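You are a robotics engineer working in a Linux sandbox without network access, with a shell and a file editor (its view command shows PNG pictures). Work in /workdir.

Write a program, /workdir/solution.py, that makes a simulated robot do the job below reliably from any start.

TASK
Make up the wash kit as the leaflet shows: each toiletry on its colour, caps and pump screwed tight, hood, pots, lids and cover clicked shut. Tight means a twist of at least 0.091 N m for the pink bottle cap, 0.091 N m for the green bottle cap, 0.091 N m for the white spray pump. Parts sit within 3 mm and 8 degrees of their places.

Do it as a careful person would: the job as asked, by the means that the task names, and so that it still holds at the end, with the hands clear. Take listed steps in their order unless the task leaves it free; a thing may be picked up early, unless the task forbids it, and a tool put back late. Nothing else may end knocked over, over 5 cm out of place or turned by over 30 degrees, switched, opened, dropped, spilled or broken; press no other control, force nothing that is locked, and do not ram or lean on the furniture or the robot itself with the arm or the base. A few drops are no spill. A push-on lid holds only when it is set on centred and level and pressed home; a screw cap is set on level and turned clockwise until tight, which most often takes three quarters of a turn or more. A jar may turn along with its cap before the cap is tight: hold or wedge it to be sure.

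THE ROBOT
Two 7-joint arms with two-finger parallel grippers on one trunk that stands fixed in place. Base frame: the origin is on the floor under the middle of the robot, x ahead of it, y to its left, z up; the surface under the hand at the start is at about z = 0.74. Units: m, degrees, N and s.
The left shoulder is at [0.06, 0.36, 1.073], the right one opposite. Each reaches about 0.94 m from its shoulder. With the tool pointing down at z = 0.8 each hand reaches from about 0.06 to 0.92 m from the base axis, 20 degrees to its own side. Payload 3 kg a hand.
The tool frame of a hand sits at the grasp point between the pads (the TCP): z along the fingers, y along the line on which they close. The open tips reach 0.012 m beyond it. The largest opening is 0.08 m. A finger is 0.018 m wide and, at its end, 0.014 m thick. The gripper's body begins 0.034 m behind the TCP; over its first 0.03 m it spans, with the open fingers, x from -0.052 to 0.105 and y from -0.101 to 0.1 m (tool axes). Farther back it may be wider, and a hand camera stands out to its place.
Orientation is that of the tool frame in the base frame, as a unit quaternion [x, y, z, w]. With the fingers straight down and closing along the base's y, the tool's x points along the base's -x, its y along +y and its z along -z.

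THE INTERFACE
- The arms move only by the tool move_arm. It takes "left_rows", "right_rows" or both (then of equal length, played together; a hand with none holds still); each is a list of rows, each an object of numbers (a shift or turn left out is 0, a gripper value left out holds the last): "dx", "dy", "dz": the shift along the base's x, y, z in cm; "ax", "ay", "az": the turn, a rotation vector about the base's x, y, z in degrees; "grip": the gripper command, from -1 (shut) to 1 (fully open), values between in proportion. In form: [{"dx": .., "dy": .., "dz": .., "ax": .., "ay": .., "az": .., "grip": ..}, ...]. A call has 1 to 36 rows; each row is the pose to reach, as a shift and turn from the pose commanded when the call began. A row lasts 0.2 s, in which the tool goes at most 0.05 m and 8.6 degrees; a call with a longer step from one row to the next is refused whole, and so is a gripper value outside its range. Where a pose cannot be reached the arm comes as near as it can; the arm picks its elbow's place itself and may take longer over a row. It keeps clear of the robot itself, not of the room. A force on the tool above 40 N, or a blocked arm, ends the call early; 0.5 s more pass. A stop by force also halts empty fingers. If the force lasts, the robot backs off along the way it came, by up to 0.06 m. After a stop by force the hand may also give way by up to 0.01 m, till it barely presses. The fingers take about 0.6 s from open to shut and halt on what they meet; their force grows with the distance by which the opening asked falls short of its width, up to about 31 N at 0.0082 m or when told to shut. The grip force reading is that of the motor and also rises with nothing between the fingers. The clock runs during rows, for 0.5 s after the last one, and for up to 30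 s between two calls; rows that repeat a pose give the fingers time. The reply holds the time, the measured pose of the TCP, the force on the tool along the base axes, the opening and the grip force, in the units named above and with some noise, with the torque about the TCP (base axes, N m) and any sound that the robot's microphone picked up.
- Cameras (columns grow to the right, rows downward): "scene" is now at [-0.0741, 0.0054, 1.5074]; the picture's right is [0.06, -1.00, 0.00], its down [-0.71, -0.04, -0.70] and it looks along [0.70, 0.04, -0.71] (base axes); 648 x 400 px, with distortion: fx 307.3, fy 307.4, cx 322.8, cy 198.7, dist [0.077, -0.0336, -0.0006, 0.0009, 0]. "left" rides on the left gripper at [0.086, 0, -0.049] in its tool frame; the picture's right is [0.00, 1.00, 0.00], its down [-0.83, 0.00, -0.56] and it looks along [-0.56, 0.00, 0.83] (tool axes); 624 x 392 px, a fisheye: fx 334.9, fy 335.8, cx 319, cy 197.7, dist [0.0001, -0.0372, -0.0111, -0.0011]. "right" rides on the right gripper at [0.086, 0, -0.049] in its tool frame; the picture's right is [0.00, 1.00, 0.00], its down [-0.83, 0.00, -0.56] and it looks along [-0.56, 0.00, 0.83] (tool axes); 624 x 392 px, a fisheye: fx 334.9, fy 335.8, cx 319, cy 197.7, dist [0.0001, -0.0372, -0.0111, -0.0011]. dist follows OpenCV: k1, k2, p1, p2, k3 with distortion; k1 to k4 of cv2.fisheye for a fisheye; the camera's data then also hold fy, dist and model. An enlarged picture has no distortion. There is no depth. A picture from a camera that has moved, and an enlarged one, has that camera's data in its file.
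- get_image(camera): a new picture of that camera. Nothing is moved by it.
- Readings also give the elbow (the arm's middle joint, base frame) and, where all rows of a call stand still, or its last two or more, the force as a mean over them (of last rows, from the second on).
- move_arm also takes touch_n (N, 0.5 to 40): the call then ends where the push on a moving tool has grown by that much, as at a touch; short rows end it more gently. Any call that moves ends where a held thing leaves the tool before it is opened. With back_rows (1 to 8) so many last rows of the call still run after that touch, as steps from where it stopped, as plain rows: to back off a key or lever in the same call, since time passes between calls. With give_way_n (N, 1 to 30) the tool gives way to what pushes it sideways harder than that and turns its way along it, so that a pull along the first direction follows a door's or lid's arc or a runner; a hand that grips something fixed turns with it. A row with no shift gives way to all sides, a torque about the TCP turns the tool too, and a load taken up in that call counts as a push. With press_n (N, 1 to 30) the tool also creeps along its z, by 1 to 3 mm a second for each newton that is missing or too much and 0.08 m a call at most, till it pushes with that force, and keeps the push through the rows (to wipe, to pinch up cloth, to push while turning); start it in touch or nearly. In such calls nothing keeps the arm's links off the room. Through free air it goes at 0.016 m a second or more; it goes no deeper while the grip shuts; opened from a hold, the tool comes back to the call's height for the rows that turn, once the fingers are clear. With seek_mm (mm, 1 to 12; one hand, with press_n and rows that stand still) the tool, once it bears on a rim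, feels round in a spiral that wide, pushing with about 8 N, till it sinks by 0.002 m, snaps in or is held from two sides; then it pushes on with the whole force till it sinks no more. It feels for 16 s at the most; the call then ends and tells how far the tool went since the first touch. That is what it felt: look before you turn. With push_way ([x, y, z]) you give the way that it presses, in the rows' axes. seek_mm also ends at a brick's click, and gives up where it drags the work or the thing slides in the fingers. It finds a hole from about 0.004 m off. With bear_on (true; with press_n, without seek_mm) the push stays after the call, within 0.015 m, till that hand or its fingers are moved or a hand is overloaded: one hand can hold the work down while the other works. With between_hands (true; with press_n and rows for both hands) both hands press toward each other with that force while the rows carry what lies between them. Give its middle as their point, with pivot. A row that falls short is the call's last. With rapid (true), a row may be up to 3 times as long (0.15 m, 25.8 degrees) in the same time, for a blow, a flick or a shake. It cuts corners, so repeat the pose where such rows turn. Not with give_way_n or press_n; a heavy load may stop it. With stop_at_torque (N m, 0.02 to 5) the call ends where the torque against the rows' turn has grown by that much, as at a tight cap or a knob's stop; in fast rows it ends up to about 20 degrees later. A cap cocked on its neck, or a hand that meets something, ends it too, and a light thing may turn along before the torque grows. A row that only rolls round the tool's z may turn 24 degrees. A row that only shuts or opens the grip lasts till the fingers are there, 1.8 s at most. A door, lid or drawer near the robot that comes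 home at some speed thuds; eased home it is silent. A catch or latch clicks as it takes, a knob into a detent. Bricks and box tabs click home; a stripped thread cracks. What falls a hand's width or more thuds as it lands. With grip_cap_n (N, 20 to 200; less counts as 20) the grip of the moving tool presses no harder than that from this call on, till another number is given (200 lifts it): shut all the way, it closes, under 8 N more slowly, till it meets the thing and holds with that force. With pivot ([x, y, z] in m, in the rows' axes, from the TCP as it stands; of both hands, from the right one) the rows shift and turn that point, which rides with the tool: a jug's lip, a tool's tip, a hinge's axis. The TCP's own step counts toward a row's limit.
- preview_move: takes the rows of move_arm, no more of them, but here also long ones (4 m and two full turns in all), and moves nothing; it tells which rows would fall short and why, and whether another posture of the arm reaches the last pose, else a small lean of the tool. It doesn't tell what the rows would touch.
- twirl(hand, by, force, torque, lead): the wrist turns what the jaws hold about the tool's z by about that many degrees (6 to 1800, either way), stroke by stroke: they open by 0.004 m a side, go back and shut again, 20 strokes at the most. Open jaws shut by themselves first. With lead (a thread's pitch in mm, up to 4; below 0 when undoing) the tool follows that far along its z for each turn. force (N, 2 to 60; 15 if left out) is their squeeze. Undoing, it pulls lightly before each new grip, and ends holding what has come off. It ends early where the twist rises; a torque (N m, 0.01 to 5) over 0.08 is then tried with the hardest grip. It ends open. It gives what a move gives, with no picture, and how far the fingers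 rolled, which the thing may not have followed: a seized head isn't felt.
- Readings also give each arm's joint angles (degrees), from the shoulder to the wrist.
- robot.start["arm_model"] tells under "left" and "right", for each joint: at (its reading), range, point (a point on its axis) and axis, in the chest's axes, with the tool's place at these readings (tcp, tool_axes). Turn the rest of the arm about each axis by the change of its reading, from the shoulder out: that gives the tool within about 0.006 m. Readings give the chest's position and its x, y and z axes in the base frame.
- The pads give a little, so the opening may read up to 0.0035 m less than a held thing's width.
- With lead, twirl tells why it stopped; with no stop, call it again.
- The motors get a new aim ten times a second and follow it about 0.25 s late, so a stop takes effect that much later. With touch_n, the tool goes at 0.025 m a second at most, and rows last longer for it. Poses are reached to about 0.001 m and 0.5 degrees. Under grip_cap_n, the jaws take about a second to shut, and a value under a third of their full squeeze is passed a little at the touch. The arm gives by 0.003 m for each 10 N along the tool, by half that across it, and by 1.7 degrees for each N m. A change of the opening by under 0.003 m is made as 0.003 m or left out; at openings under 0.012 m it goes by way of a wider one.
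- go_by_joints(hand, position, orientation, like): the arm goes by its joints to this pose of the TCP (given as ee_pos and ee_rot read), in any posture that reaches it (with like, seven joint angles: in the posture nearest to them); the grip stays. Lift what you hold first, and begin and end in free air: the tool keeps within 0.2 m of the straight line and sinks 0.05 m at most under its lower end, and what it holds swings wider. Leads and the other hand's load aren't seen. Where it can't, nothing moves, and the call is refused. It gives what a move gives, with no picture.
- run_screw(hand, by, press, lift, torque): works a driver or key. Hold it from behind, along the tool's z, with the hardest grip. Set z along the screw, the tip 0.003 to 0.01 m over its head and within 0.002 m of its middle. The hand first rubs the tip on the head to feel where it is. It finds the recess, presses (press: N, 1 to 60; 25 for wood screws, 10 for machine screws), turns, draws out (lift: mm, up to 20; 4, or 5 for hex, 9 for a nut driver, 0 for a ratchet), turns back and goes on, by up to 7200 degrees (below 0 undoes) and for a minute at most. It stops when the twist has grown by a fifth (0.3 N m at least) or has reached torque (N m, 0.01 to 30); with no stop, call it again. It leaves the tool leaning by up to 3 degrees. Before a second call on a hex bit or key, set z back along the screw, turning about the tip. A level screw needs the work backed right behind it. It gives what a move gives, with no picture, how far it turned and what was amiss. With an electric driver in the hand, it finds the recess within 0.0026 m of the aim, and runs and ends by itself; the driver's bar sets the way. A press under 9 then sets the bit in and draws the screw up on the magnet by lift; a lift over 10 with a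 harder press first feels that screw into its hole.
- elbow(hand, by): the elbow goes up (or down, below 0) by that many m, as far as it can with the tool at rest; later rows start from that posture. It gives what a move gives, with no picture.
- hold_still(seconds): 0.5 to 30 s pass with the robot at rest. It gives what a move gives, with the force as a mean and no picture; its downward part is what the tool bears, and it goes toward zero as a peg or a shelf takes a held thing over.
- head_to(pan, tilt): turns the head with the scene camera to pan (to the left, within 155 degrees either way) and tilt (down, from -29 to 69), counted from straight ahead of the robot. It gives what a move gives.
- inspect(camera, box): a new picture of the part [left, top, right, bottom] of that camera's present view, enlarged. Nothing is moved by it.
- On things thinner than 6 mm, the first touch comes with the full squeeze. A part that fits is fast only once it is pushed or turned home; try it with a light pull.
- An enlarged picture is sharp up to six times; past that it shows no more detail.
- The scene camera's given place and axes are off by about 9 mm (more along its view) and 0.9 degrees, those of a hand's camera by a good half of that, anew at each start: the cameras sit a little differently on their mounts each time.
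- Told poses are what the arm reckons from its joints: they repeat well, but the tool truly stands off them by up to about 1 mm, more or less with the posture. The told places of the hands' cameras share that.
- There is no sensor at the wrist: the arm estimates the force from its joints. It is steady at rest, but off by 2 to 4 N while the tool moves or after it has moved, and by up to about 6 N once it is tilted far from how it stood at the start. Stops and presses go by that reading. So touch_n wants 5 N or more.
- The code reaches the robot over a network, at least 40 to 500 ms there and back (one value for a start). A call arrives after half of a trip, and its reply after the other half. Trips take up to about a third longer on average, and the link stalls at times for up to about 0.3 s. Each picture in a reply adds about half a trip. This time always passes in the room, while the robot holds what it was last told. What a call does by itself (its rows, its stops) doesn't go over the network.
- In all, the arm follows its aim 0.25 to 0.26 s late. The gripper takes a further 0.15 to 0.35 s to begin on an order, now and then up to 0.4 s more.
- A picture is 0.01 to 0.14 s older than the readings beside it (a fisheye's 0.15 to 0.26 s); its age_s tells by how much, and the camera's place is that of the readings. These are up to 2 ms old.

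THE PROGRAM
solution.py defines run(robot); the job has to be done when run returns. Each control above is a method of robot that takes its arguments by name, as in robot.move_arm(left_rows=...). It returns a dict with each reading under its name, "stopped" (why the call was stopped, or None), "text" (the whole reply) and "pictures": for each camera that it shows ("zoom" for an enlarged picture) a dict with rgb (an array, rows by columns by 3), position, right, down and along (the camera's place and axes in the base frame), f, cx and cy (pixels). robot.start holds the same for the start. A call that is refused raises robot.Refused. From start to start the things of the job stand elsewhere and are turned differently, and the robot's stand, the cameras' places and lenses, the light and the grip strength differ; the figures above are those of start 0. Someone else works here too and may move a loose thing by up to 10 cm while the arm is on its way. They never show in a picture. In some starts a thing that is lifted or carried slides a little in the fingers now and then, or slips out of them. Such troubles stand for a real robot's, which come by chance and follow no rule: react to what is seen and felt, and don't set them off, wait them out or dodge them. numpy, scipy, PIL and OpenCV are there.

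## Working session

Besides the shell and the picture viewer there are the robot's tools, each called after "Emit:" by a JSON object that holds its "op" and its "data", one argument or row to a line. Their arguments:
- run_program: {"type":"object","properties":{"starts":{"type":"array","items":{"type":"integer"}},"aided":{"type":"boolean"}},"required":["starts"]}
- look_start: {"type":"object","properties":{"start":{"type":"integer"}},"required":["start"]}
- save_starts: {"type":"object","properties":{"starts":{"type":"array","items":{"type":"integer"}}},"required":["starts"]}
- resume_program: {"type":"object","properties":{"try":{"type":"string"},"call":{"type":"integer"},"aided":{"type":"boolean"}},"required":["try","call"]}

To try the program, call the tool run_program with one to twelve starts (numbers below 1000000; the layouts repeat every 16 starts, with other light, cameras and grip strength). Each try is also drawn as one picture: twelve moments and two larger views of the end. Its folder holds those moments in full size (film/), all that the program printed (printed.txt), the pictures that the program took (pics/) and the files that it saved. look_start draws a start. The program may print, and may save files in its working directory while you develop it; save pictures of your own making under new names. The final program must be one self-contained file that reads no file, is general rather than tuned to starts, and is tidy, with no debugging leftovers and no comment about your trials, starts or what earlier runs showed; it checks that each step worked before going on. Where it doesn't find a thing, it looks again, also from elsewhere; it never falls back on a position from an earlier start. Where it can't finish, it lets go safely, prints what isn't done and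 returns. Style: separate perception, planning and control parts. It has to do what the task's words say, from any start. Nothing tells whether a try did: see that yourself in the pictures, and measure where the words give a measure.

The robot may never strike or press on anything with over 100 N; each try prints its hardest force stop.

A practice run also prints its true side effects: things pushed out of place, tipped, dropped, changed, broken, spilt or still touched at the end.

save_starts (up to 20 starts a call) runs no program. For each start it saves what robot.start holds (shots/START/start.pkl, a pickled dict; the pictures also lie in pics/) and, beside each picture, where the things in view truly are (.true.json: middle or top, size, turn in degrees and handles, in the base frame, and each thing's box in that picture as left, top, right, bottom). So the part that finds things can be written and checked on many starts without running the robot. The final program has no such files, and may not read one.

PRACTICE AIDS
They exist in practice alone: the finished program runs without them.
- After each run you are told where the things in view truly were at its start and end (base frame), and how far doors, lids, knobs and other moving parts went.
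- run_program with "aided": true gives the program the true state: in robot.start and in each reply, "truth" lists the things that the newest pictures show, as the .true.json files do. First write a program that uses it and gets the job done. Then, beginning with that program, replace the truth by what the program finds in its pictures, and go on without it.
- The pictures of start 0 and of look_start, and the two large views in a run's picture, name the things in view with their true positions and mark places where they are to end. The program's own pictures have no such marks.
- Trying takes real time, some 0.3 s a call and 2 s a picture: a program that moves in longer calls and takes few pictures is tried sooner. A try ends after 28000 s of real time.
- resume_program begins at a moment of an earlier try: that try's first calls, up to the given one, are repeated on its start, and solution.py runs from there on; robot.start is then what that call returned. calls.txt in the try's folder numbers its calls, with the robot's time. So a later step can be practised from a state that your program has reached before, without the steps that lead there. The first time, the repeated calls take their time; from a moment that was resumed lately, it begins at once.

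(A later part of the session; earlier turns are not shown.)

```bash
cd /workdir; cat src/3_planning.py
```

```text
# ======================================================================================
# Planning
# ======================================================================================

DOWN = np.diag([-1.0, 1.0, -1.0])
TIP, FINGER_HALF = 13.0, 9.0
CAMERA_PLACE, CAMERA_SLANT = np.array([86.0, 0.0, -49.0]), 34.06
UPPER_ARM, FOREARM, WRIST_OFFSET, HAND_LENGTH = 326.6, 392.8, 88.0, 207.0
BODY = np.array([  # boxes in the tool's frame, for y > 0: x from, to; y from, to; z from, to
    (-19, 19, -102, 102, -48, -34), (-24, 24, -102, 102, -66, -48), (-32, 32, -102, 102, -126, -66),
    (-53, -24, -21, 21, -77, -39), (72, 110, -15, 15, -86, -46), (24, 91, -7, 7, -104, -68),
    (-48, 48, -48, 48, -280, -100)], float)
FINGER = np.array([(-9, 9, 0, 14, -7, 8), (-10.5, 10.5, 0, 20, -16, -7), (-10.5, 10.5, 0, 26.5, -35, -16)], float)


def attitude(heading, pitch=0.0, roll=0.0):
    """The tool's axes. At heading 0 the camera is on the robot's side; pitch turns the fingers away from it."""
    return turn("ZYX", (heading, -pitch, roll)) @ DOWN


def angles_of(tool):
    return Rotation.from_matrix(tool[:3, :3] @ DOWN).as_euler("ZYX", degrees=True) * (1, -1, 1)


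def hand_boxes(opening):
    return np.vstack([BODY, FINGER + np.array([0, 0, 1, 1, 0, 0]) * opening / 2])


def finger_points(opening):
    boxes = FINGER + np.array([0, 0, 1, 1, 0, 0]) * opening / 2
    points = surface([block(z0, z1 + (TIP - z1) * (z1 > 0), x1, (y1 - y0) / 2, (0, (y0 + y1) / 2)) for _, x1, y0, y1, z0, z1 in boxes], 1.5)
    return np.vstack([points, points * (1, -1, 1)])


def box_gaps(points, boxes):
    """The distance of each point to the nearest box; below 0 inside one."""
    gaps = np.maximum(boxes[:, 0::2] - points[:, None], points[:, None] - boxes[:, 1::2])
    return (np.linalg.norm(np.maximum(gaps, 0), axis=2) + np.minimum(gaps.max(axis=2), 0)).min(axis=1)


class Reach:
    """What an arm can do, with its elbow up."""

    def __init__(self, sign):
        self.sign, self.shoulder = sign, np.array([60.0, 360.0 * sign, 1073.0])

    def bearing(self, place):
        return np.degrees(np.arctan2(*(place - self.shoulder)[1::-1]))

    def posture(self, tool):
        """How far the wrist is from the shoulder, its roll from mid-range, and its bend."""
        axis = tool[:3, 2]
        hinge = tool[:3, 3] - HAND_LENGTH * axis - self.shoulder
        across = np.r_[hinge[:2], 0] / np.linalg.norm(hinge[:2])
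        for _ in range(5):
            wrist = hinge - WRIST_OFFSET * across
            span, level = np.linalg.norm(wrist), np.linalg.norm(wrist[:2])
            corner = np.arccos(min(1.0, (span ** 2 + FOREARM ** 2 - UPPER_ARM ** 2) / (2 * span * FOREARM)))
            slope = np.arctan2(wrist[2], level) - corner - np.radians(12)
            forearm = np.r_[np.cos(slope) * wrist[:2] / level, np.sin(slope)]
            aside = forearm - (forearm @ axis) * axis
            across = across + 2 * aside / np.linalg.norm(aside)
            across = across - (across @ axis) * axis
            across /= np.linalg.norm(across)
        roll = np.degrees(np.arctan2(across @ tool[:3, 1], -across @ tool[:3, 0]))
        return span, wrap(roll - 45 * self.sign), np.degrees(np.arcsin(np.linalg.norm(aside)))

    def cost(self, tool):
        span, roll, bend = self.posture(tool)
        if span > 714 or abs(roll) > 150 or bend < 9:
            return np.inf
        return 3 * ramp(span, 680, 714) ** 2 + 3 * ramp(abs(roll), 100, 150) ** 2 + 3 * ramp(bend, 25, 9) ** 2

    def unwound(self, tool):
        """The tool's angles, with the heading counted the way that the wrist turns to get there."""
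        angles = angles_of(tool)
        near = self.bearing(tool[:3, 3]) - self.posture(tool)[1] - 45 * self.sign
        angles[0] = near + wrap(angles[0] - near)
        return angles

    def between(self, start, end, fractions):
        first, last = self.unwound(start), self.unwound(end)
        return [make_pose(start[:3, 3] + f * (end - start)[:3, 3], attitude(*first + f * (last - first))) for f in fractions]

    def sweep(self, start, end):
        """The length of a move, and the angle that it turns."""
        return distance(start, end), abs(self.unwound(end) - self.unwound(start)).sum()


class Obstacles:
    """Points on things, and the table."""

    def __init__(self, points, table):
        self.points, self.table = points, table

    def near(self, place, radius):
        return Obstacles(self.points[np.linalg.norm(self.points[:, :2] - place[:2], axis=1) < radius], self.table)

    def gap(self, frame, boxes, enough=30.0):
        """How far boxes in a frame (mirrored in its y) are from the nearest thing."""
        up = frame[2, :3] * (1, -np.sign(frame[2, 1]), 1)
        lowest = frame[2, 3] + np.minimum(boxes[:, 0::2] * up, boxes[:, 1::2] * up).sum(axis=1).min()
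        local = apply(inverse(frame), self.points[self.points[:, 2] > lowest - enough])
        local[:, 1] = abs(local[:, 1])
        local = local[((local > boxes[:, 0::2].min(axis=0) - enough) & (local < boxes[:, 1::2].max(axis=0) + enough)).all(axis=1)]
        return min(box_gaps(local, boxes).min(initial=enough), lowest - self.table)

    def hand_gap(self, tool, opening, lifts=(0,), enough=8.0):
        """The least room round the hand as it comes straight down to a pose."""
        boxes, least = hand_boxes(opening), enough
        for lift in lifts:
            least = min(least, self.gap(raised(tool, lift), boxes, enough))
            if least < 0:
                break
        return least

    def shade(self, eye, points):
        """The share of the points that cannot be seen from a place."""
        rays = points - eye
        lengths = np.linalg.norm(rays, axis=1)
        along = (self.points - eye) @ (rays / lengths[:, None]).T
        aside = ((self.points - eye) ** 2).sum(axis=1)[:, None] - along ** 2
        return ((aside < 9) & (along > 0) & (along < lengths - 5)).any(axis=0).mean()


def cheapest(options, cost, most=1):
    """The best of (least cost, option) pairs by a further cost, which is worked out only where it can matter."""
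    best = []
    for least, option in sorted(options, key=lambda pair: pair[0]):
        if least == np.inf or len(best) >= most and least >= best[most - 1][0]:
            break
        best = sorted(best + [(least + cost(option), option)], key=lambda pair: pair[0])
    return [pair for pair in best[:most] if pair[0] < np.inf]


def room_cost(gap, wanted=6.0, least=0.5):
    return 12 * ramp(gap, wanted, 0) ** 2 if gap >= least else np.inf


def viewpoint(target, heading, slant, span):
    """The tool's pose at which its camera looks at a point, slant degrees off the vertical."""
    axes = attitude(heading, slant - CAMERA_SLANT)
    along = np.array([-np.sin(np.radians(CAMERA_SLANT)), 0, np.cos(np.radians(CAMERA_SLANT))])
    return make_pose(target - axes @ (span * along + CAMERA_PLACE), axes)


def plan_look(reach, obstacles, points, heading, slant, span, screens=None, wanted=None):
    """A free pose, near the one asked for, that faces the points and sees the wanted ones past the screens."""
    target, wanted = (points.min(axis=0) + points.max(axis=0)) / 2, points if wanted is None else wanted
    obstacles, screens = obstacles.near(target, span + 250), (screens or obstacles).near(target, span)
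    options = []
    for swing, lean, farther in itertools.product(range(-180, 180, 20), (0, -12, 10, 22), (0, 35, 80)):
        tool = viewpoint(target, heading + swing, slant + lean, span + farther)
        options.append((abs(swing) / 40 + abs(lean) / 12 + farther / 50 + reach.cost(tool), tool))

    def cost(tool):
        return (room_cost(obstacles.hand_gap(tool, 80, enough=18), 18, 10)
                + 8 * screens.shade(apply(tool, CAMERA_PLACE), wanted[::max(1, len(wanted) // 16)]))

    best = cheapest(options, cost)
    if not best:
        raise Trouble("there is no place to look from")
    return best[0][1]


def plan_way(reach, obstacles, start, end, opening, load=None, margin=12.0):
    """Up, across and down. load: the box of what is held, and its pose in the tool's frame. A load is carried
    as low as is clear; an empty hand that goes far stays above anything that may stand on the table."""
    length, angle = reach.sweep(start, end)
    if not load and offset(start, end) > 150:
        obstacles = Obstacles(obstacles.points, obstacles.table + TUBE.height)
    fractions = np.linspace(0, 1, int(max(length / 20, angle / 10)) + 2)

    def clear(tool):
        if load and obstacles.gap(tool @ load[1], load[0], margin) < margin:
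            return False
        return obstacles.hand_gap(tool, opening, enough=margin) >= margin

    low = min(start[2, 3], end[2, 3])
    for height in np.arange(low, low + 330, 10):
        corners = [raised(pose, max(height - pose[2, 3], 0)) for pose in (start, end)]
        if all(clear(tool) for tool in reach.between(*corners, fractions)):
            return corners + [end]
    raise Trouble("there is no free way")


@dataclass
class Hold:
    """A way to take a thing. spots: where the fingertips come down to, in its own frame; turns: headings
    of the hand in that frame; drop: how far above its seat it has to be let go for the fingers to fit."""
    width: float
    spots: tuple
    turns: tuple = (0,)
    pitches: tuple = (0,)
    drop: float = 0.0
    play: float = 14.0
    squeeze: float = 5.5
    release: float = 7.0


ANY_TURN = tuple(range(0, 360, 15))
LEANS = (0, 15, -15, 25, -25, 35, -35, 45, -45)
WALL_HOLDS = [Hold(3, ((0, -53.5, 16), (-54, -53.5, 16), (54, -53.5, 16)), (0, 180), (0, 15, -15), play=16),
              Hold(3, ((-80.5, -27, 16), (80.5, -27, 16), (-80.5, 27, 16), (80.5, 27, 16)), (90, 270), (0, 15, -15), play=16)]
RACK_HOLDS = [Hold(4, ((0, 0, 8),), (0, 180), (0, 15, -15))]
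HOLDS = {
    **{SHAPES[f"{colour} bottle"]: [Hold(20, ((0, 0, 63.5),), ANY_TURN, (0, 15, -15, 25, -25))] for colour in ("pink", "green", "blue")},
    **{SHAPES[f"{colour} cap"]: [Hold(27.4, ((0, 0, 6),), squeeze=10)] for colour in ("pink", "green")},
    SHAPES["hood"]: [Hold(23.6, ((0, 0, 7),))],
    SHAPES["orange pot"]: [Hold(43, ((0, 0, 15),), pitches=LEANS, drop=6, squeeze=4)],
    SHAPES["purple pot"]: [Hold(43, ((0, 0, 9),), pitches=LEANS, squeeze=4)],
    SHAPES["pot lid"]: [Hold(43.4, ((0, 0, 2.5),), pitches=LEANS)],
    NOZZLE: [Hold(20, ((0, 0, 7),))],
    PUMP: [Hold(27.4, ((0, 0, 56),), squeeze=10)],
    HOLDER: [Hold(40.6, ((0, 0, 10),), pitches=LEANS, drop=11)],
    SOAP: [Hold(32.8, ((0, 0, 12.5),), pitches=LEANS, drop=6.5)]
    + [Hold(32.8, ((-side * back, 0, z),), pitches=(side * lean,), drop=19 - z)
       for side in (1, -1) for lean, back, z in ((15, 16, 9), (25, 16, 7), (35, 14, 7))],
    SOAP_LID: [Hold(45.5, ((-side * back, 0, 6.5),), pitches=(side * 25,), drop=6.2, squeeze=2.5, release=0)
               for side in (1, -1) for back in (23.4, 24.2, 25)],
    TUBE: [Hold(2.5, ((0, 0, 83),), (0, 180), (0, 15, -15), play=20)],
    COVER: [Hold(14.5, ((0, 0, 100.5),), play=20, squeeze=10), Hold(58, ((0, 0, 100.5),), (90,), LEANS[1:], squeeze=10)],
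    LONG_DIVIDER: [Hold(4, ((0, 0, 8), (14, 0, 8), (-14, 0, 8)))],
    SHORT_DIVIDER: [Hold(4, ((-20, 0, 8),))],
}
ROOM_FOR_SOAP_LID = upright(-2.7, 2.7)  # the pots wait there, off the middle of their cell


@dataclass
class Transfer:
    """grasp: the tool in the thing's frame; spins: the turns about its axis that are applied at its source and goal."""
    hold: Hold
    grasp: np.ndarray
    spins: tuple


def fingertips_at(point, heading, pitch):
    """The tool's pose at which the lowest edge of the fingers is at a point."""
    axes = attitude(heading, pitch)
    corner = axes @ (FINGER_HALF * np.sign(pitch), 0, TIP)
    contact = axes @ (0.7 * FINGER_HALF * np.clip(pitch / 25, -1, 1), 0, TIP)
    return make_pose(point - np.r_[contact[:2], corner[2]], axes)


def best_spin(reach, obstacles, pose, period, grasp, opening):
    """Of the turns that leave a thing looking the same, the one at which a grasp is easiest, after its cost."""
    def tool(spin):
        return pose @ upright(yaw=spin) @ grasp

    options = [(reach.cost(tool(spin)) + abs(wrap(angles_of(tool(spin))[0] - reach.bearing(pose[:3, 3]))) / 200, spin)
               for spin in range(0, 360, period or 15)]
    best = cheapest(options, lambda spin: room_cost(obstacles.hand_gap(tool(spin), opening, (0, 12, 25, 40, 60, 85))))
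    return best[0] if best else (np.inf, 0)


def plan_transfers(reach, obstacles, source, goal, period, holds):
    """Ways to take a thing from one pose to another, each after its cost, best first."""
    options = [(abs(pitch) / 15 + hold.drop / 5 + k / 10, Transfer(hold, fingertips_at(np.array(spot), heading, pitch), ()))
               for hold in holds for k, spot in enumerate(hold.spots) for heading in hold.turns for pitch in hold.pitches]
    at_source, at_goal = obstacles.near(source[:3, 3], 330), obstacles.near(goal[:3, 3], 330)

    def cost(way):
        put = best_spin(reach, at_goal, raised(goal, way.hold.drop), period, way.grasp, way.hold.width + way.hold.release)
        take = best_spin(reach, at_source, source, period, way.grasp, way.hold.width + way.hold.play) if put[0] < np.inf else put
        way.spins = take[1], put[1]
        return take[0] + put[0] + (period > 0 and take[1] != put[1])

    return cheapest(options, cost, 3)


def way_in(shape, goal, entry):
    """The poses through which a thing goes down to a seat. A divider enters one end first, and is leaned on that end."""
    if shape not in (LONG_DIVIDER, SHORT_DIVIDER):
        return [raised(goal, entry + 3)]
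    steps = ((-1.5, -3, -9), (-1.5, 2.5, -3.5), (1, 3, -2), (1, 4, 4), (0.3, 8, 8))
    return [goal @ twist((shift, 0, entry - (first + last) / 2, 0, np.degrees((first - last) / 2 / shape.box[0, 1]), 0))
            for shift, first, last in steps]


def plan_push(reach, obstacles, top, opening):
    """The tool's poses, best first, at which its fingertips bear on a point."""
    options = []
    for heading, pitch in itertools.product(range(0, 360, 15), (0, 15, -15, 25, -25, 35, -35, 45, -45)):
        axes = attitude(heading, pitch)
        tool = make_pose(top - axes @ (FINGER_HALF * np.sign(pitch), 0, TIP), axes)
        options.append((reach.cost(tool) + abs(pitch) / 15 + abs(wrap(heading - reach.bearing(top))) / 200, tool))
    obstacles = obstacles.near(top, 330)
    return [tool for _, tool in cheapest(options, lambda tool: room_cost(obstacles.hand_gap(tool, opening, (-3, 12, 25, 40, 60))), 3)]


BEARINGS = np.array([np.cos(np.radians(np.arange(0, 360, 2))), np.sin(np.radians(np.arange(0, 360, 2)))])


def footprint(shape, *poses):
    """How far a thing, swept through poses, reaches along each bearing."""
    return np.max([(apply(pose, shape.points)[:, :2] @ BEARINGS).max(axis=0) for pose in poses], axis=0)


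def floor_gap(first, second):
    """The distance between footprints; below 0 where they overlap."""
    return (-first - np.roll(second, BEARINGS.shape[1] // 2, axis=-1)).max(axis=-1)


def free_spots(reach, shape, pose, footprints, room=32.0):
    """Poses on the table, the nearest first, at which a thing stands clear of all others."""
    grid = np.array(list(itertools.product(range(550, 800, 10), reach.sign * np.arange(-60, 560, 10))), float)
    grid = grid[np.linalg.norm(grid - reach.shoulder[:2], axis=1) < 740]
    shifts = grid - pose[:2, 3]
    prints = footprint(shape, pose) + shifts @ BEARINGS
    gaps = np.min([floor_gap(prints, other) for other in footprints], axis=0)
    costs = np.linalg.norm(shifts, axis=1) - 3 * np.minimum(gaps, 80)
    return [upright(*shifts[k]) @ pose for k in np.argsort(costs) if gaps[k] > room]


def rack_goal(reach, rack):
    """Where the rack has to be drawn for the long divider, its farthest, to be in reach."""
    for pull in range(0, 150, 5):
        goal = rack @ upright(y=-pull)
        if reach.posture(goal @ fingertips_at(np.array([0, RACK_PITCH, 16]), 0, 0))[0] < 706:
            break
    return goal


def case_goal(reaches, case, fixed, loose, reserved):
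    """A pose near the case's own at which both hands reach all of it, with few things in the way."""
    def strain(pose):
        spans = [reach.posture(fingertips_at(apply(pose, (*CELLS[cell], 70)), 0, 0))[0]
                 for reach, cell in zip(reaches, ("blue", "pink"))]
        return sum(12 * ramp(span, 675, 715) ** 2 + 100 * (span > 708) for span in spans) + (wrap(yaw_of(pose) + 90) / 15) ** 2

    def hindrance(pose):
        swept = footprint(CASE, case, pose)
        if min(floor_gap(footprint(CASE, pose), other) for other in fixed + [reserved]) < 12:
            return np.inf
        return (sum(np.inf for other in fixed if floor_gap(swept, other) < 3)
                + sum(2 for other in loose if floor_gap(swept, other) < 8))

    options = [(strain(case) - 2, case)]
    for x, y, yaw in itertools.product(range(630, 720, 10), range(-45, 46, 15), range(-104, -75, 7)):
        pose = upright(x, y, case[2, 3], yaw)
        options.append((strain(pose) + offset(pose, case) / 60 + abs(wrap(yaw - yaw_of(case))) / 40, pose))
    best = cheapest(options, hindrance)
    return best[0][1] if best else case


class World:
    """Where the things are, and which sits on which."""

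    def __init__(self):
        self.poses, self.bases, self.scenery = {}, {}, np.zeros((0, 3))

    def is_packed(self, name):
        return name in FITTINGS and self.bases.get(name) == FITTINGS[name].base

    def foot(self, name):
        """The lowest part of the stack that a part belongs to."""
        return self.foot(self.bases[name]) if self.bases.get(name) in FITTINGS else name

    def riders(self, name):
        return [rider for part, base in self.bases.items() if base == name for rider in (part, *self.riders(part))]

    def stack(self, name):
        return [self.foot(name), *self.riders(self.foot(name))]

    def put(self, name, pose):
        """Moves a thing, with all that is fixed to it or sits on it."""
        change = pose @ inverse(self.poses.setdefault(name, pose))
        for part in self.stack(name):
            self.poses[part] = righted(change @ self.poses[part])

    def height(self, name):
        """How far above the table a thing stands."""
        if self.is_packed(name):
            return self.height(self.bases[name]) + FITTINGS[name].seat[2, 3]
        return RACK_HEIGHT[SHAPES[name]] if name in self.bases else 0.0

    def standing(self, name, table):
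        pose = self.poses[name]
        return upright(*pose[:2, 3], table + self.height(name), yaw_of(pose))

    def seat(self, name):
        """Where a part belongs, as its base stands now."""
        base = FITTINGS[name].base
        yaw = yaw_of(self.poses[base if SHAPES[base].period else "case"])
        if base != "case" and SHAPES[base].period:
            yaw = yaw_of(self.poses["case"]) + wrap(yaw - yaw_of(self.poses["case"]), SHAPES[base].period)
        return upright(*self.poses[base][:3, 3], yaw) @ FITTINGS[name].seat

    def cloud(self, *without):
        return np.vstack([self.scenery] + [apply(pose, SHAPES[name].points) for name, pose in self.poses.items() if name not in without])

    def footprints(self, *without):
        return {name: footprint(SHAPES[name], pose) for name, pose in self.poses.items() if name not in without}
```

```bash
cd /workdir; sed -n 1,290p src/4_control.py
```

```text
# ======================================================================================
# Control
# ======================================================================================

DEAD_BAND = np.array([0.65, 0.65, 0.65, 0.3, 0.3, 0.3])
GIVE, DRIFT = 0.62, 0.11  # mm for each newton of downward push: upward, and away from the shoulder


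@dataclass
class Grasp:
    """What a hand holds. taken, pose: the thing in the tool's frame, at first and now; source: where it stood."""
    name: str
    hold: Hold
    source: np.ndarray
    width: float
    taken: np.ndarray
    pose: np.ndarray
    first_look: np.ndarray = None


class Arm:
    """One arm with its gripper and camera. centre: where along the tool's y the fingers truly meet."""

    def __init__(self, robot, side):
        self.robot, self.side = robot, side
        self.reach = Reach(1 if side == "left" else -1)
        self.grasp, self.clicked = None, False
        self.read(robot.start)
        self.camera = Camera(robot.start["pictures"][side], self.pose)
        self.aim, self.table, self.centres = self.pose, NOMINAL_TABLE, []

    @property
    def centre(self):
        return float(np.median(self.centres or [0]))

    def read(self, reply):
        def value(name):
            return np.array(reply[f"{self.side}_{name}"], float)

        self.pose = make_pose(1000 * value("ee_pos"), Rotation.from_quat(value("ee_rot")).as_matrix())
        self.width, self.squeeze = 1000 * float(value("gripper_width")), float(value("gripper_force"))
        self.force, self.reply, self.stopped = value("wrist_force"), reply, reply["stopped"]
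        self.clicked |= any(sound in reply["text"] for sound in ("click", "snap"))

    def reckon(self, aim):
        """Keeps track of the commanded pose, which the arm follows within a dead band."""
        gap = 0.9 * np.clip(np.r_[(aim - self.pose)[:3, 3], turn_between(self.pose, aim)], -DEAD_BAND, DEAD_BAND)
        self.aim = make_pose(self.pose[:3, 3] + gap[:3], twist(gap)[:3, :3] @ self.pose[:3, :3])

    def row(self, pose):
        steps = (*(pose - self.aim)[:3, 3] / 10, *turn_between(self.aim, pose))
        return dict(zip(("dx", "dy", "dz", "ax", "ay", "az"), map(float, steps)))

    def play(self, poses, opening=None, wait=0, **options):
        rows = [self.row(pose) for pose in poses]
        if opening is not None:
            rows[wait]["grip"] = float(np.clip(opening / 40 - 1, -1, 1))
        self.read(self.robot.move_arm(**{f"{self.side}_rows": rows}, **options))
        self.reckon(poses[-1])
        if any("out of reach" in key for key in self.reply):
            raise Trouble(f"the {self.side} hand fell short")
        if self.grasp and opening is None and "left the tool" in str(self.stopped):
            raise Missing(self.grasp.name)

    def can_reach(self, corners):
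        poses = [pose for start, end in zip([self.aim] + corners, corners)
                 for pose in self.reach.between(start, end, np.linspace(0, 1, 2 + int(self.reach.sweep(start, end)[1] / 60))[1:])]
        reply = self.robot.preview_move(**{f"{self.side}_rows": [self.row(pose) for pose in poses]})
        return not any("fall short" in key for key in reply)

    def move(self, *corners, speed=200.0, opening=None):
        """Goes through poses in straight, eased lines, in free air. The fingers move from the first pose on."""
        poses, wait = [], None
        for start, end in zip((self.aim,) + corners, corners):
            length, angle = self.reach.sweep(start, end)
            if length + angle > 0.05:
                count = int(np.ceil(max(length / speed * 5, angle / 7.5) + 1.05))
                pace = np.minimum(np.minimum(np.arange(1, count + 1), np.arange(count, 0, -1)), 2.0)
                poses += self.reach.between(start, end, np.cumsum(pace) / pace.sum())
            wait = len(poses) if wait is None else wait
        poses.append(corners[-1])
        for first in range(0, len(poses), 36):
            self.play(poses[first:first + 36], opening if first <= wait < first + 36 else None, wait - first)
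            if self.stopped:
                raise Trouble(f"the {self.side} hand was stopped: {self.stopped}")

    def settle(self, pose, within=0.35, aside=3.0):
        """Comes up to a pose afresh until the dead band leaves the tool close to it."""
        for attempt in range(5):
            if offset(self.pose, pose) < within:
                break
            self.play([upright(*aside * turn("z", 45 + 90 * attempt)[:2, 0], 3) @ pose, pose, pose])

    def feel(self, *corners, speed=12.0, force=6.0):
        """Goes slowly through poses, or until it touches. Tells whether it touched."""
        poses = []
        for start, end in zip((self.aim,) + corners, corners):
            count = int(np.clip(np.ceil(distance(start, end) / speed * 5), 2, 36 // len(corners)))
            poses += self.reach.between(start, end, np.linspace(0, 1, count + 1)[1:])
        self.play(poses, touch_n=force)
        return bool(self.stopped)

    def grip(self, opening):
        self.play([self.aim], opening)

    def bear(self, poses, force, **options):
        """Goes through poses, whatever their height, while it pushes down."""
        inward = -DRIFT * force * turn("z", self.reach.bearing(self.pose[:3, 3]))[:2, 0]
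        poses = [upright(*inward, self.aim[2, 3] - pose[2, 3]) @ pose for pose in poses]
        self.play(poses, press_n=force, push_way=[0, 0, -1], **options)
        if not self.stopped:
            self.aim = raised(poses[-1], self.pose[2, 3] - GIVE * self.force[2] - poses[-1][2, 3])

    def ease(self, pose):
        """Takes the push off again."""
        self.bear([pose] * 6, 4)
        self.play([raised(pose, self.pose[2, 3] - pose[2, 3])])

    def look(self, points):
        """An enlarged picture that holds the points."""
        reply = self.robot.inspect(camera=self.side, box=self.camera.box_round(self.pose, points))
        return View(reply["pictures"]["zoom"], self.camera)

    def in_view(self):
        """Points on what the hand itself brings into its camera's view."""
        held = [apply(self.grasp.pose, SHAPES[self.grasp.name].points)] if self.grasp else []
        return apply(self.pose, np.vstack([finger_points(self.width)] + held))


class Crew:
    """The two arms, which take turns over the table."""

    def __init__(self, robot, world):
        self.arms = self.left, self.right = Arm(robot, "left"), Arm(robot, "right")
        self.world, self.busy = world, None

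    def obstacles(self, arm, *without):
        return Obstacles(self.world.cloud(*without), arm.table)

    def use(self, arm):
        """Makes way for an arm by parking the other."""
        if self.busy not in (None, arm):
            self.park(self.busy)
        self.busy = arm
        return arm

    def arm_for(self, y):
        return self.use(self.left if y > 0 else self.right)

    def park(self, arm):
        self.fly(arm, make_pose((470, 420 * arm.reach.sign, 1000), DOWN))

    def travel(self, arm, goal, opening=None):
        held = [arm.grasp.name] if arm.grasp else []
        load = arm.grasp and (SHAPES[arm.grasp.name].box, arm.grasp.pose)
        arm.move(*plan_way(arm.reach, self.obstacles(arm, *held), arm.aim, goal, max(arm.width, opening or 0), load), opening=opening)

    def fly(self, arm, goal):
        """Moves to a high pose, above all that may stand on the table."""
        height = max(arm.aim[2, 3], goal[2, 3])
        arm.move(raised(arm.aim, height - arm.aim[2, 3]), raised(goal, height - goal[2, 3]), goal)


SEARCH_ORDER = ("cover", "pink bottle", "green bottle", "blue bottle", "long divider", "first short divider",
                "second short divider", "tube", "orange pot", "purple pot", "pot lid", "soap holder", "soap lid", "soap",
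                "pump", "pink cap", "green cap", "hood", "first nozzle", "second nozzle")
OVERVIEWS = ((950, 280, 0, 38), (810, 290, 0, 30), (640, 370, 0, 25), (620, 130, 0, 25), (730, 0, -20, 34))  # x, y, heading, slant
FURTHER_VIEWS = ((760, 110, -70, 25), (590, 130, 70, 20), (600, 420, -70, 20), (780, 400, 50, 28))
CALIBRATION = ((70, 40, 260, 0), (20, 48, 290, 0), (0, 34, 340, 130), (0, 34, 340, -130),  # swing, slant, span, aside
               (-40, 25, 240, 0), (-85, 42, 270, 0), (-130, 25, 250, 0), (-175, 10, 260, 0))
SURE = 0.55
GRIPPED, SLIDING = (1, 1, 0.25, 0.1, 0.5, 0.3), (0.15, 0.3, 4, 0.2, 2, 0.5)


def surroundings(points, margin):
    """The corners of an upright prism that holds the points with a margin."""
    low, high = points.min(axis=0), points.max(axis=0)
    around = np.vstack([points[:, :2] + margin * way for way in BEARINGS.T[::15]])
    around = cv2.convexHull(around.astype(np.float32))[:, 0]
    return np.vstack([np.c_[around, np.full(len(around), z)] for z in (low[2], high[2] + margin / 2)])


class Lookout:
    """Takes the hands' cameras to where they see things, and keeps the world up to date."""

    def __init__(self, crew):
        self.crew, self.world = crew, crew.world

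    def overview(self, arm, x, y, heading, slant):
        patch = rectangle(arm.table + 20, 150, 150, (x, y))
        self.crew.fly(arm, plan_look(arm.reach, Obstacles(np.zeros((0, 3)), arm.table + 115), patch, heading, slant, 380))
        return arm.look(patch)

    def calibration_views(self, arm, case):
        high = Obstacles(np.zeros((0, 3)), arm.table + 115)
        corners, views = apply(case, CASE.corners), []
        for swing, slant, span, aside in CALIBRATION:
            heading = arm.reach.bearing(case[:3, 3]) + swing * arm.reach.sign
            self.crew.fly(arm, plan_look(arm.reach, high, corners + aside * attitude(heading)[:, 1], heading, slant, span))
            views.append(arm.look(surroundings(corners, 18)))
        return views

    def calibrate(self, arm, views, slack):
        for first in (True, False):
            sightings = [(view, detect_case(view, arm.table, 15 if first else 1)) for view in views]
            sightings = [(view, s) for view, s in sightings if s and s.support > 0.75]
            if len(sightings) < 4:
                raise Trouble("the case is not seen well enough")
            case, error = calibrate(arm.camera, sightings, arm.table, slack)
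            arm.table = case[2, 3]
        note("calibrated", arm.side, len(sightings), case, error, arm.camera.mount_error[:3, 3], arm.camera.focus)
        self.world.put("case", case)

    def identify(self, views, name, level):
        """Looks in views for a thing that stands on the table or its rack. Notes it, and tells so, if it is borne out."""
        shape, along = SHAPES[name], [name, *self.world.riders(name)]
        clutter, taken = self.world.cloud("cover", *along), self.world.footprints("rack", "stand", *along).values()
        heights = {RACK_HEIGHT.get(shape, 0), 0} if name in self.world.poses and shape is not PUMP else {RACK_HEIGHT.get(shape, 0)}
        places = []
        for sighting in sorted((s for view in views for height in heights for s in detect(view, shape, level + height)),
                               key=lambda s: -s.support):
            print_ = footprint(shape, sighting.pose)
            if (sighting.support > 0.55 and 480 < sighting.pose[0, 3] < 1020 and all(distance(sighting.pose, p) > 5 for p in places)
                    and all(floor_gap(print_, other) > -3 for other in taken)):
                places.append(sighting.pose)
        best = max((confirm(views, shape, pose, clutter) for pose in places[:6]), key=lambda s: s.support, default=None)
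        note("  identified", name, best and best.pose, best and best.support, name=name, pose=best and best.pose)
        if best is None or best.support < 0.62:
            return False
        if best.pose[2, 3] < level + 4:
            self.world.bases.pop(name, None)
        self.world.put(name, best.pose)
        return True

    def identify_case(self, view, level):
        sighting = detect_case(view, level, filled=[colour for colour, name in IN_CELLS.items() if self.world.is_packed(name)])
        if sighting and sighting.support > 0.5:
            self.world.put("case", sighting.pose)
            return True

    def place_boards(self, level):
        """Works out where the dividers' rack and the nozzles' stand are from what they hold."""
        poses = self.world.poses
        long, names = poses["long divider"], ("first short divider", "second short divider")
        shorts = sorted((poses[name] for name in names), key=lambda pose: offset(pose, long))
        poses.update(zip(names, shorts))
        rack = long if apply(inverse(long), shorts[0][:3, 3])[1] < 0 else long @ upright(yaw=180)
        poses["rack"] = raised(rack @ upright(y=-RACK_PITCH), level - rack[2, 3])
        along = poses["pump"][:2, 3] - (poses["first nozzle"][:2, 3] + poses["second nozzle"][:2, 3]) / 2
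        poses["stand"] = upright(*poses["pump"][:2, 3], level, np.degrees(np.arctan2(along[1], along[0]))) @ upright(x=-67)
        self.world.bases = {name: "rack" if "divider" in name else "stand" for name in FITTINGS if SHAPES[name] in RACK_HEIGHT}

    def survey(self):
        """Finds all things, and calibrates each camera on the case and on a touch of the table."""
        wide, close = {}, {}
        for arm in self.crew.arms[::-1]:
            sign = self.crew.use(arm).reach.sign
            wide[arm] = [self.overview(arm, x, y * sign, heading * sign, slant) for x, y, heading, slant in OVERVIEWS]
            case = detect_case(wide[arm][-1], arm.table, 15)
            close[arm] = self.calibration_views(arm, case.pose)
            self.calibrate(arm, wide[arm] + close[arm], 3)
        views, level = sum(wide.values(), []), np.mean([arm.table for arm in self.crew.arms])
        self.world.scenery = leaflet_points(views, level)
        for name in [name for name in SEARCH_ORDER if not self.identify(views, name, level)]:
            self.search(name)
        self.place_boards(level)
        for arm in self.crew.arms:
            self.touch_table(self.crew.use(arm))
            self.calibrate(arm, wide[arm] + close[arm], 0.1)

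    def touch_table(self, arm):
        spots = free_spots(arm.reach, SOAP, upright(640, 100 * arm.reach.sign, arm.table), self.world.footprints().values(), 15)
        for spot in spots[:40:4]:
            for tool in plan_push(arm.reach, self.crew.obstacles(arm), spot[:3, 3] + (0, 0, 5), 0)[:1]:
                self.crew.travel(arm, tool, 0)
                if arm.feel(raised(tool, -11), speed=8):
                    corner = apply(arm.pose, [(x, 0, TIP) for x in (-FINGER_HALF, FINGER_HALF)])
                    note("touched", arm.side, corner[:, 2].min(), arm.table, spot)
                    arm.table = corner[:, 2].min()
                return

    def search(self, name):
        """Looks for a thing round where it was last seen, then all over the table from several sides."""
        last = self.world.poses.get(name)
        spots = [] if last is None else [(*last[:2, 3], heading, 22) for heading in (0, 70, -70)]
        for sign in (1, -1) if last is None or last[1, 3] > 0 else (-1, 1):
            spots += [(x, y * sign, heading * sign, slant) for x, y, heading, slant in FURTHER_VIEWS + OVERVIEWS]
        for x, y, heading, slant in spots:
            arm = self.crew.arm_for(y or 1)
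            view = self.overview(arm, x, y, heading, slant)
```

```bash
cd /workdir; sed -n 290,540p src/4_control.py
```

```text
            view = self.overview(arm, x, y, heading, slant)
            note("  search", name, view=view)
            if self.identify_case(view, arm.table) if name == "case" else self.identify([view], name, arm.table):
                return
        raise Trouble(f"the {name} is nowhere to be seen")

    def view_of(self, arm, names, swing=0.0):
        """A close view of things, in which the first is hidden least."""
        corners = [apply(self.world.poses[name], SHAPES[name].corners) for name in names]
        whole = np.vstack(corners)
        span = max(150, 1.1 * np.linalg.norm(np.ptp(whole, axis=0)))
        heading = swing + (yaw_of(self.world.poses["case"]) + 90 if "case" in names else arm.reach.bearing(whole.mean(axis=0)))
        screens = self.crew.obstacles(arm, "case", *self.world.stack(names[0]))
        self.crew.travel(arm, plan_look(arm.reach, self.crew.obstacles(arm), whole, heading, CAMERA_SLANT, span, screens, corners[0]))
        return arm.look(surroundings(whole, 14))

    def sight(self, arm, view, name, shift=10.0, span=5.0):
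        """Fits a thing near its known pose, and notes the pose if the picture bears it out."""
        shape, guess = SHAPES[name], self.world.standing(name, arm.table)
        hidden_by = [self.world.cloud("cover", *[name] * (name != "case"), *[arm.grasp.name] if arm.grasp else []), arm.in_view()]
        sighting = fit_shape(view, shape, guess, standing(shape, shift), span, np.vstack(hidden_by))
        if offset(sighting.pose, guess) > span / 2:
            sighting = fit_shape(view, shape, righted(sighting.pose), standing(shape, shift), span, np.vstack(hidden_by))
        note("  saw", name, sighting.pose, sighting.support, "moved", (sighting.pose - guess)[:3, 3], wrap(yaw_of(sighting.pose) - yaw_of(guess)),
             view=view, sighting=sighting, name=name, pose=sighting.pose)
        if sighting.support > SURE:
            self.world.put(name, righted(sighting.pose))
        return sighting

    def measure(self, arm, *names):
        """Finds the exact poses of things that stand together, from close by."""
        for swing in (0, 60, -60):
            view = self.view_of(arm, names, swing)
            lost = [name for name in names[::-1] if self.sight(arm, view, name).support <= SURE]
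            if not lost:
                return view
        raise Missing(lost[0])

    def read_label(self, arm, name, view):
        """Finds which way a bottle faces, from more sides if need be."""
        for swing in (-100, 100, 180, None):
            pose = self.world.poses[name]
            yaw = label_yaw(view, pose, np.vstack([self.world.cloud(*self.world.stack(name)), arm.in_view()]))
            note("  label", name, yaw, name=name, pose=None if yaw is None else upright(*pose[:3, 3], yaw))
            if yaw is not None:
                return self.world.put(name, upright(*pose[:3, 3], yaw))
            if swing is not None:
                view = self.view_of(arm, [name], swing)

    def glance(self, arm, name, about=None):
        """Makes sure, from where the hand is, that a thing has not been moved."""
        points = apply(self.world.poses[name], SHAPES[name].corners) if about is None else rectangle(about[2], 45, 45, about)
        sighting = self.sight(arm, arm.look(surroundings(points, 10)), name, 0.7, 3)
        if sighting.edges and sighting.support < (0.3 if arm.grasp else SURE):
            raise Missing(name)

    def watch_hold(self, arm):
        """Looks at what the hand holds: how it sits when it has just been taken, and later whether it has slid."""
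        grasp, shape = arm.grasp, SHAPES[arm.grasp.name]
        view = arm.look(surroundings(apply(arm.pose @ grasp.taken, shape.corners), 10))
        tool = view.told @ inverse(arm.camera.told_mount)
        fingers, pads = apply(tool, finger_points(max(arm.width, 12))), upright(*apply(tool, (0, 0, TIP / 2)), angles_of(tool)[0])
        if grasp.first_look is None:
            clutter = np.vstack([fingers, self.world.cloud(grasp.name, "cover")])
            sighting = fit_shape(view, shape, tool @ grasp.taken, GRIPPED, 3, clutter, pads)
            note("  in hand", grasp.name, sighting.support, *change_in_hand(shape, grasp.taken, inverse(tool) @ sighting.pose), view=view, sighting=sighting)
            if sighting.support > SURE:
                grasp.taken = grasp.pose = inverse(tool) @ sighting.pose
                arm.centres.append(apply(grasp.taken, shape.middle)[1])
        sighting = fit_shape(view, shape, tool @ grasp.taken, SLIDING, 7, fingers, pads)
        seen = inverse(tool) @ sighting.pose
        note(arm=arm, held=grasp.name)
        if grasp.first_look is None:
            grasp.first_look = seen
            return
        shift, tip = change_in_hand(shape, grasp.first_look, seen)
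        note("  carried", grasp.name, sighting.support, shift, tip, view=view, sighting=sighting)
        if sighting.support > 0.45 and (np.linalg.norm(shift) > 1.3 or abs(tip[1]) > 2):
            note("  SLID")
            grasp.pose = seen @ inverse(grasp.first_look) @ grasp.taken


def change_in_hand(shape, before, after):
    """How far the middle of a thing has shifted, and how it has turned."""
    return apply(after, shape.middle) - apply(before, shape.middle), turn_between(before, after)


STROKE, SCREW_TWIST = 240, 0.2
PUSHES = (8, 14, 19, 23, 27, 30)
NUDGES = ((0, 0), (0, 0), (1.2, 0), (-1.2, 0), (0, 1.2), (0, -1.2))


class Handler:
    """Takes, carries, fits and fastens things."""

    def __init__(self, crew, lookout):
        self.crew, self.lookout, self.world = crew, lookout, crew.world

    def transfers(self, arm, name, goal, holds, symmetry, along=()):
        obstacles = self.crew.obstacles(arm, *self.world.stack(name), *along)
        return plan_transfers(arm.reach, obstacles, self.world.poses[name], goal, symmetry, holds)

    def choose(self, arm, name, goal, holds, symmetry, along=()):
        """The best transfer that the arm itself agrees to."""
        for cost, way in self.transfers(arm, name, goal, holds, symmetry, along):
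            take, put = (pose @ upright(yaw=spin) @ way.grasp for pose, spin in zip((self.world.poses[name], goal), way.spins))
            if arm.can_reach([raised(take, 100), take, raised(take, 100), raised(put, 100), put]):
                note("  plan", name, arm.side, cost, "take", angles_of(take), "put", angles_of(put), "at", way.grasp[:3, 3], "drop", way.hold.drop)
                return way
        raise Trouble(f"there is no way to take the {name}")

    def take(self, arm, name, way):
        """Closes the fingers on a thing, and notes how it sits in them."""
        def source():
            return self.world.poses[name] @ upright(yaw=way.spins[0])

        hold, grasp = way.hold, way.grasp @ upright(y=-arm.centre)
        self.crew.travel(arm, raised(source() @ grasp, 25), hold.width + hold.play)
        self.lookout.glance(arm, name)
        tool = source() @ grasp
        arm.move(raised(tool, 12), speed=100)
        if arm.feel(tool, speed=25, force=8) and arm.feel(tool, force=8):
            note("  met", (arm.pose - tool)[:3, 3], arm=arm)
            raise Trouble(f"the fingers met something beside the {name}")
        error = apply(inverse(tool), arm.pose[:3, 3])
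        arm.grip(hold.width - hold.squeeze)
        note("  took", name, "error", error, arm.squeeze, arm=arm)
        if not hold.width - 3.5 < arm.width < hold.width + 2.5 or arm.squeeze < 4:
            arm.grip(hold.width + hold.play)
            raise Trouble(f"the fingers did not close on the {name}")
        in_hand = upright(-error[0], 0, -error[2]) @ inverse(grasp)
        arm.grasp = Grasp(name, hold, source(), arm.width, in_hand, in_hand)

    def let_go(self, arm):
        hold, arm.grasp = arm.grasp.hold, None
        arm.grip(max(hold.width + hold.release, arm.width + 4))

    def drag(self, arm, name, goal, holds, along=()):
        """Slides a thing over the table."""
        self.take(arm, name, self.choose(arm, name, goal, holds, 360, along))
        tool = goal @ inverse(arm.grasp.pose)
        arm.move(raised(tool, arm.aim[2, 3] - tool[2, 3]), speed=50)
        self.let_go(arm)

    def shift(self, arm, name, goal):
        """Lifts a packed stack by one of its parts, just off the floor, and sets it down close by."""
        shape = SHAPES[name]
        holds = [replace(hold, turns=hold.turns if shape.period else ANY_TURN) for hold in HOLDS[shape]]
        self.take(arm, name, self.choose(arm, name, goal, holds, 360))
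        self.lookout.watch_hold(arm)
        tool = righted(goal) @ inverse(arm.grasp.pose)
        arm.move(raised(arm.aim, 2), raised(tool, 2), speed=60)
        arm.settle(raised(tool, 2), 0.45, 0)
        arm.feel(raised(tool, -0.5))
        note("  shifted", (arm.pose - tool)[:3, 3], arm=arm)
        self.world.put(name, goal)
        self.let_go(arm)

    def carry(self, arm, goal, entry):
        """Brings what has just been taken over a pose."""
        self.lookout.watch_hold(arm)
        self.crew.travel(arm, raised(goal, entry + 20) @ inverse(arm.grasp.pose))
        self.lookout.watch_hold(arm)

    def lower(self, arm, goal, entry, rest=0.0, drop=0.0):
        """Lowers what is held to a pose. Where it lands on an edge, it tries again a little to each side."""
        arm.clicked = False
        for nudge in NUDGES:
            aimed = upright(*nudge) @ goal
            tool = aimed @ inverse(arm.grasp.pose)
            path = [pose @ inverse(arm.grasp.pose) for pose in way_in(SHAPES[arm.grasp.name], aimed, entry)]
            arm.move(path[0], speed=80)
            arm.settle(path[0])
            note("  over", (arm.pose - path[0])[:3, 3], turn_between(path[0], arm.pose))
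            arm.feel(*path[1:], raised(tool, drop or -3))
            note("  lowered", (arm.pose - tool)[:3, 3], turn_between(tool, arm.pose), arm=arm)
            if arm.pose[2, 3] - tool[2, 3] > max(rest, drop) + 1.5:
                arm.feel(raised(tool, drop)) if drop else arm.bear([tool] * 6, 9)
                note("  urged", (arm.pose - tool)[:3, 3], arm=arm)
            if arm.pose[2, 3] - tool[2, 3] < max(rest, drop) + 2:
                return tool
            arm.move(raised(arm.pose, 4), speed=40)
        raise Trouble(f"the {arm.grasp.name} does not go in")

    def push(self, arm, tool, forces):
        """Pushes down ever harder, until something clicks."""
        for force in forces:
            if not arm.clicked:
                arm.bear([tool] * 6, force)
                note("  pressed", force, (arm.pose - tool)[:3, 3], arm=arm)
        arm.ease(tool)

    def press_home(self, arm, name, opening=0.0):
        """Presses on the top of a part with the fingertips."""
        top = apply(self.world.poses[name], (0, 0, SHAPES[name].height))
        for tool in plan_push(arm.reach, self.crew.obstacles(arm, *self.world.stack(name)), top, opening):
            if arm.can_reach([raised(tool, 60), tool]):
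                note("  push", angles_of(tool))
                tool = tool @ upright(y=-arm.centre)
                self.crew.travel(arm, raised(tool, 18), opening)
                arm.feel(raised(tool, -2))
                note("  touched", (arm.pose - tool)[:3, 3], arm=arm)
                self.push(arm, tool, PUSHES)
                if arm.clicked or arm.pose[2, 3] - tool[2, 3] < 1:
                    return
                raise Trouble(f"the {name} does not click shut")
        raise Trouble(f"there is no way to press the {name}")

    def screw(self, arm, goal):
        """Turns what is held clockwise under a push that keeps the bottle still, until the twist rises twice running."""
        height = inverse(arm.grasp.taken)[2, 3]
        axis = apply(arm.grasp.taken, (0, 0, height))

        def tool(heading):
            return make_pose(goal[:3, 3] + (0, 0, height), attitude(heading)) @ upright(*-axis)

        middle = arm.reach.bearing(goal[:3, 3]) - 45 * arm.reach.sign
        heading, turned, stops = arm.reach.unwound(arm.pose)[0], 0, 0
        straight = arm.grasp.pose is arm.grasp.taken
        while stops < (2 if turned > 620 else 4) and turned < 1200:
            if heading < middle - STROKE / 2 + 30 or not straight:
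                arm.ease(tool(heading) if straight else arm.pose)
                arm.grip(arm.grasp.hold.width + 9)
                level = raised(tool(heading), max(0, 5.5 - turned / 130))
                arm.move(level)
                heading, straight = middle + STROKE / 2, True
                arm.move(raised(tool(heading), level[2, 3] - tool(heading)[2, 3]))
                arm.grip(0)
            push = 20 if turned < 900 else 30
            arm.bear([tool(heading)] * 4, push)
            arm.bear([tool(h) for h in np.arange(heading - 7, middle - STROKE / 2, -7)], push, stop_at_torque=SCREW_TWIST)
            advance = heading - arm.reach.unwound(arm.pose)[0]
            stops = bool(arm.stopped) * (1 + stops * (advance < 25))
            heading, turned = heading - advance, turned + advance
            note("  turned", turned, stops, (arm.pose - tool(heading))[:3, 3], arm=arm)
        above = arm.pose[2, 3] - tool(heading)[2, 3]
        arm.ease(tool(heading))
        if above > 2.5:
            raise Trouble(f"the {arm.grasp.name} does not screw down")

    def put_back(self, arm):
        """Returns what the hand holds to where it was taken from."""
        tool = arm.grasp.source @ inverse(arm.grasp.pose)
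        if offset(arm.pose, tool) > 8:
            over = raised(tool, 70 if SHAPES[arm.grasp.name] is PUMP else 22)
            self.crew.travel(arm, over)
            arm.settle(over)
        arm.feel(raised(tool, -2), speed=20)
        self.let_go(arm)
```

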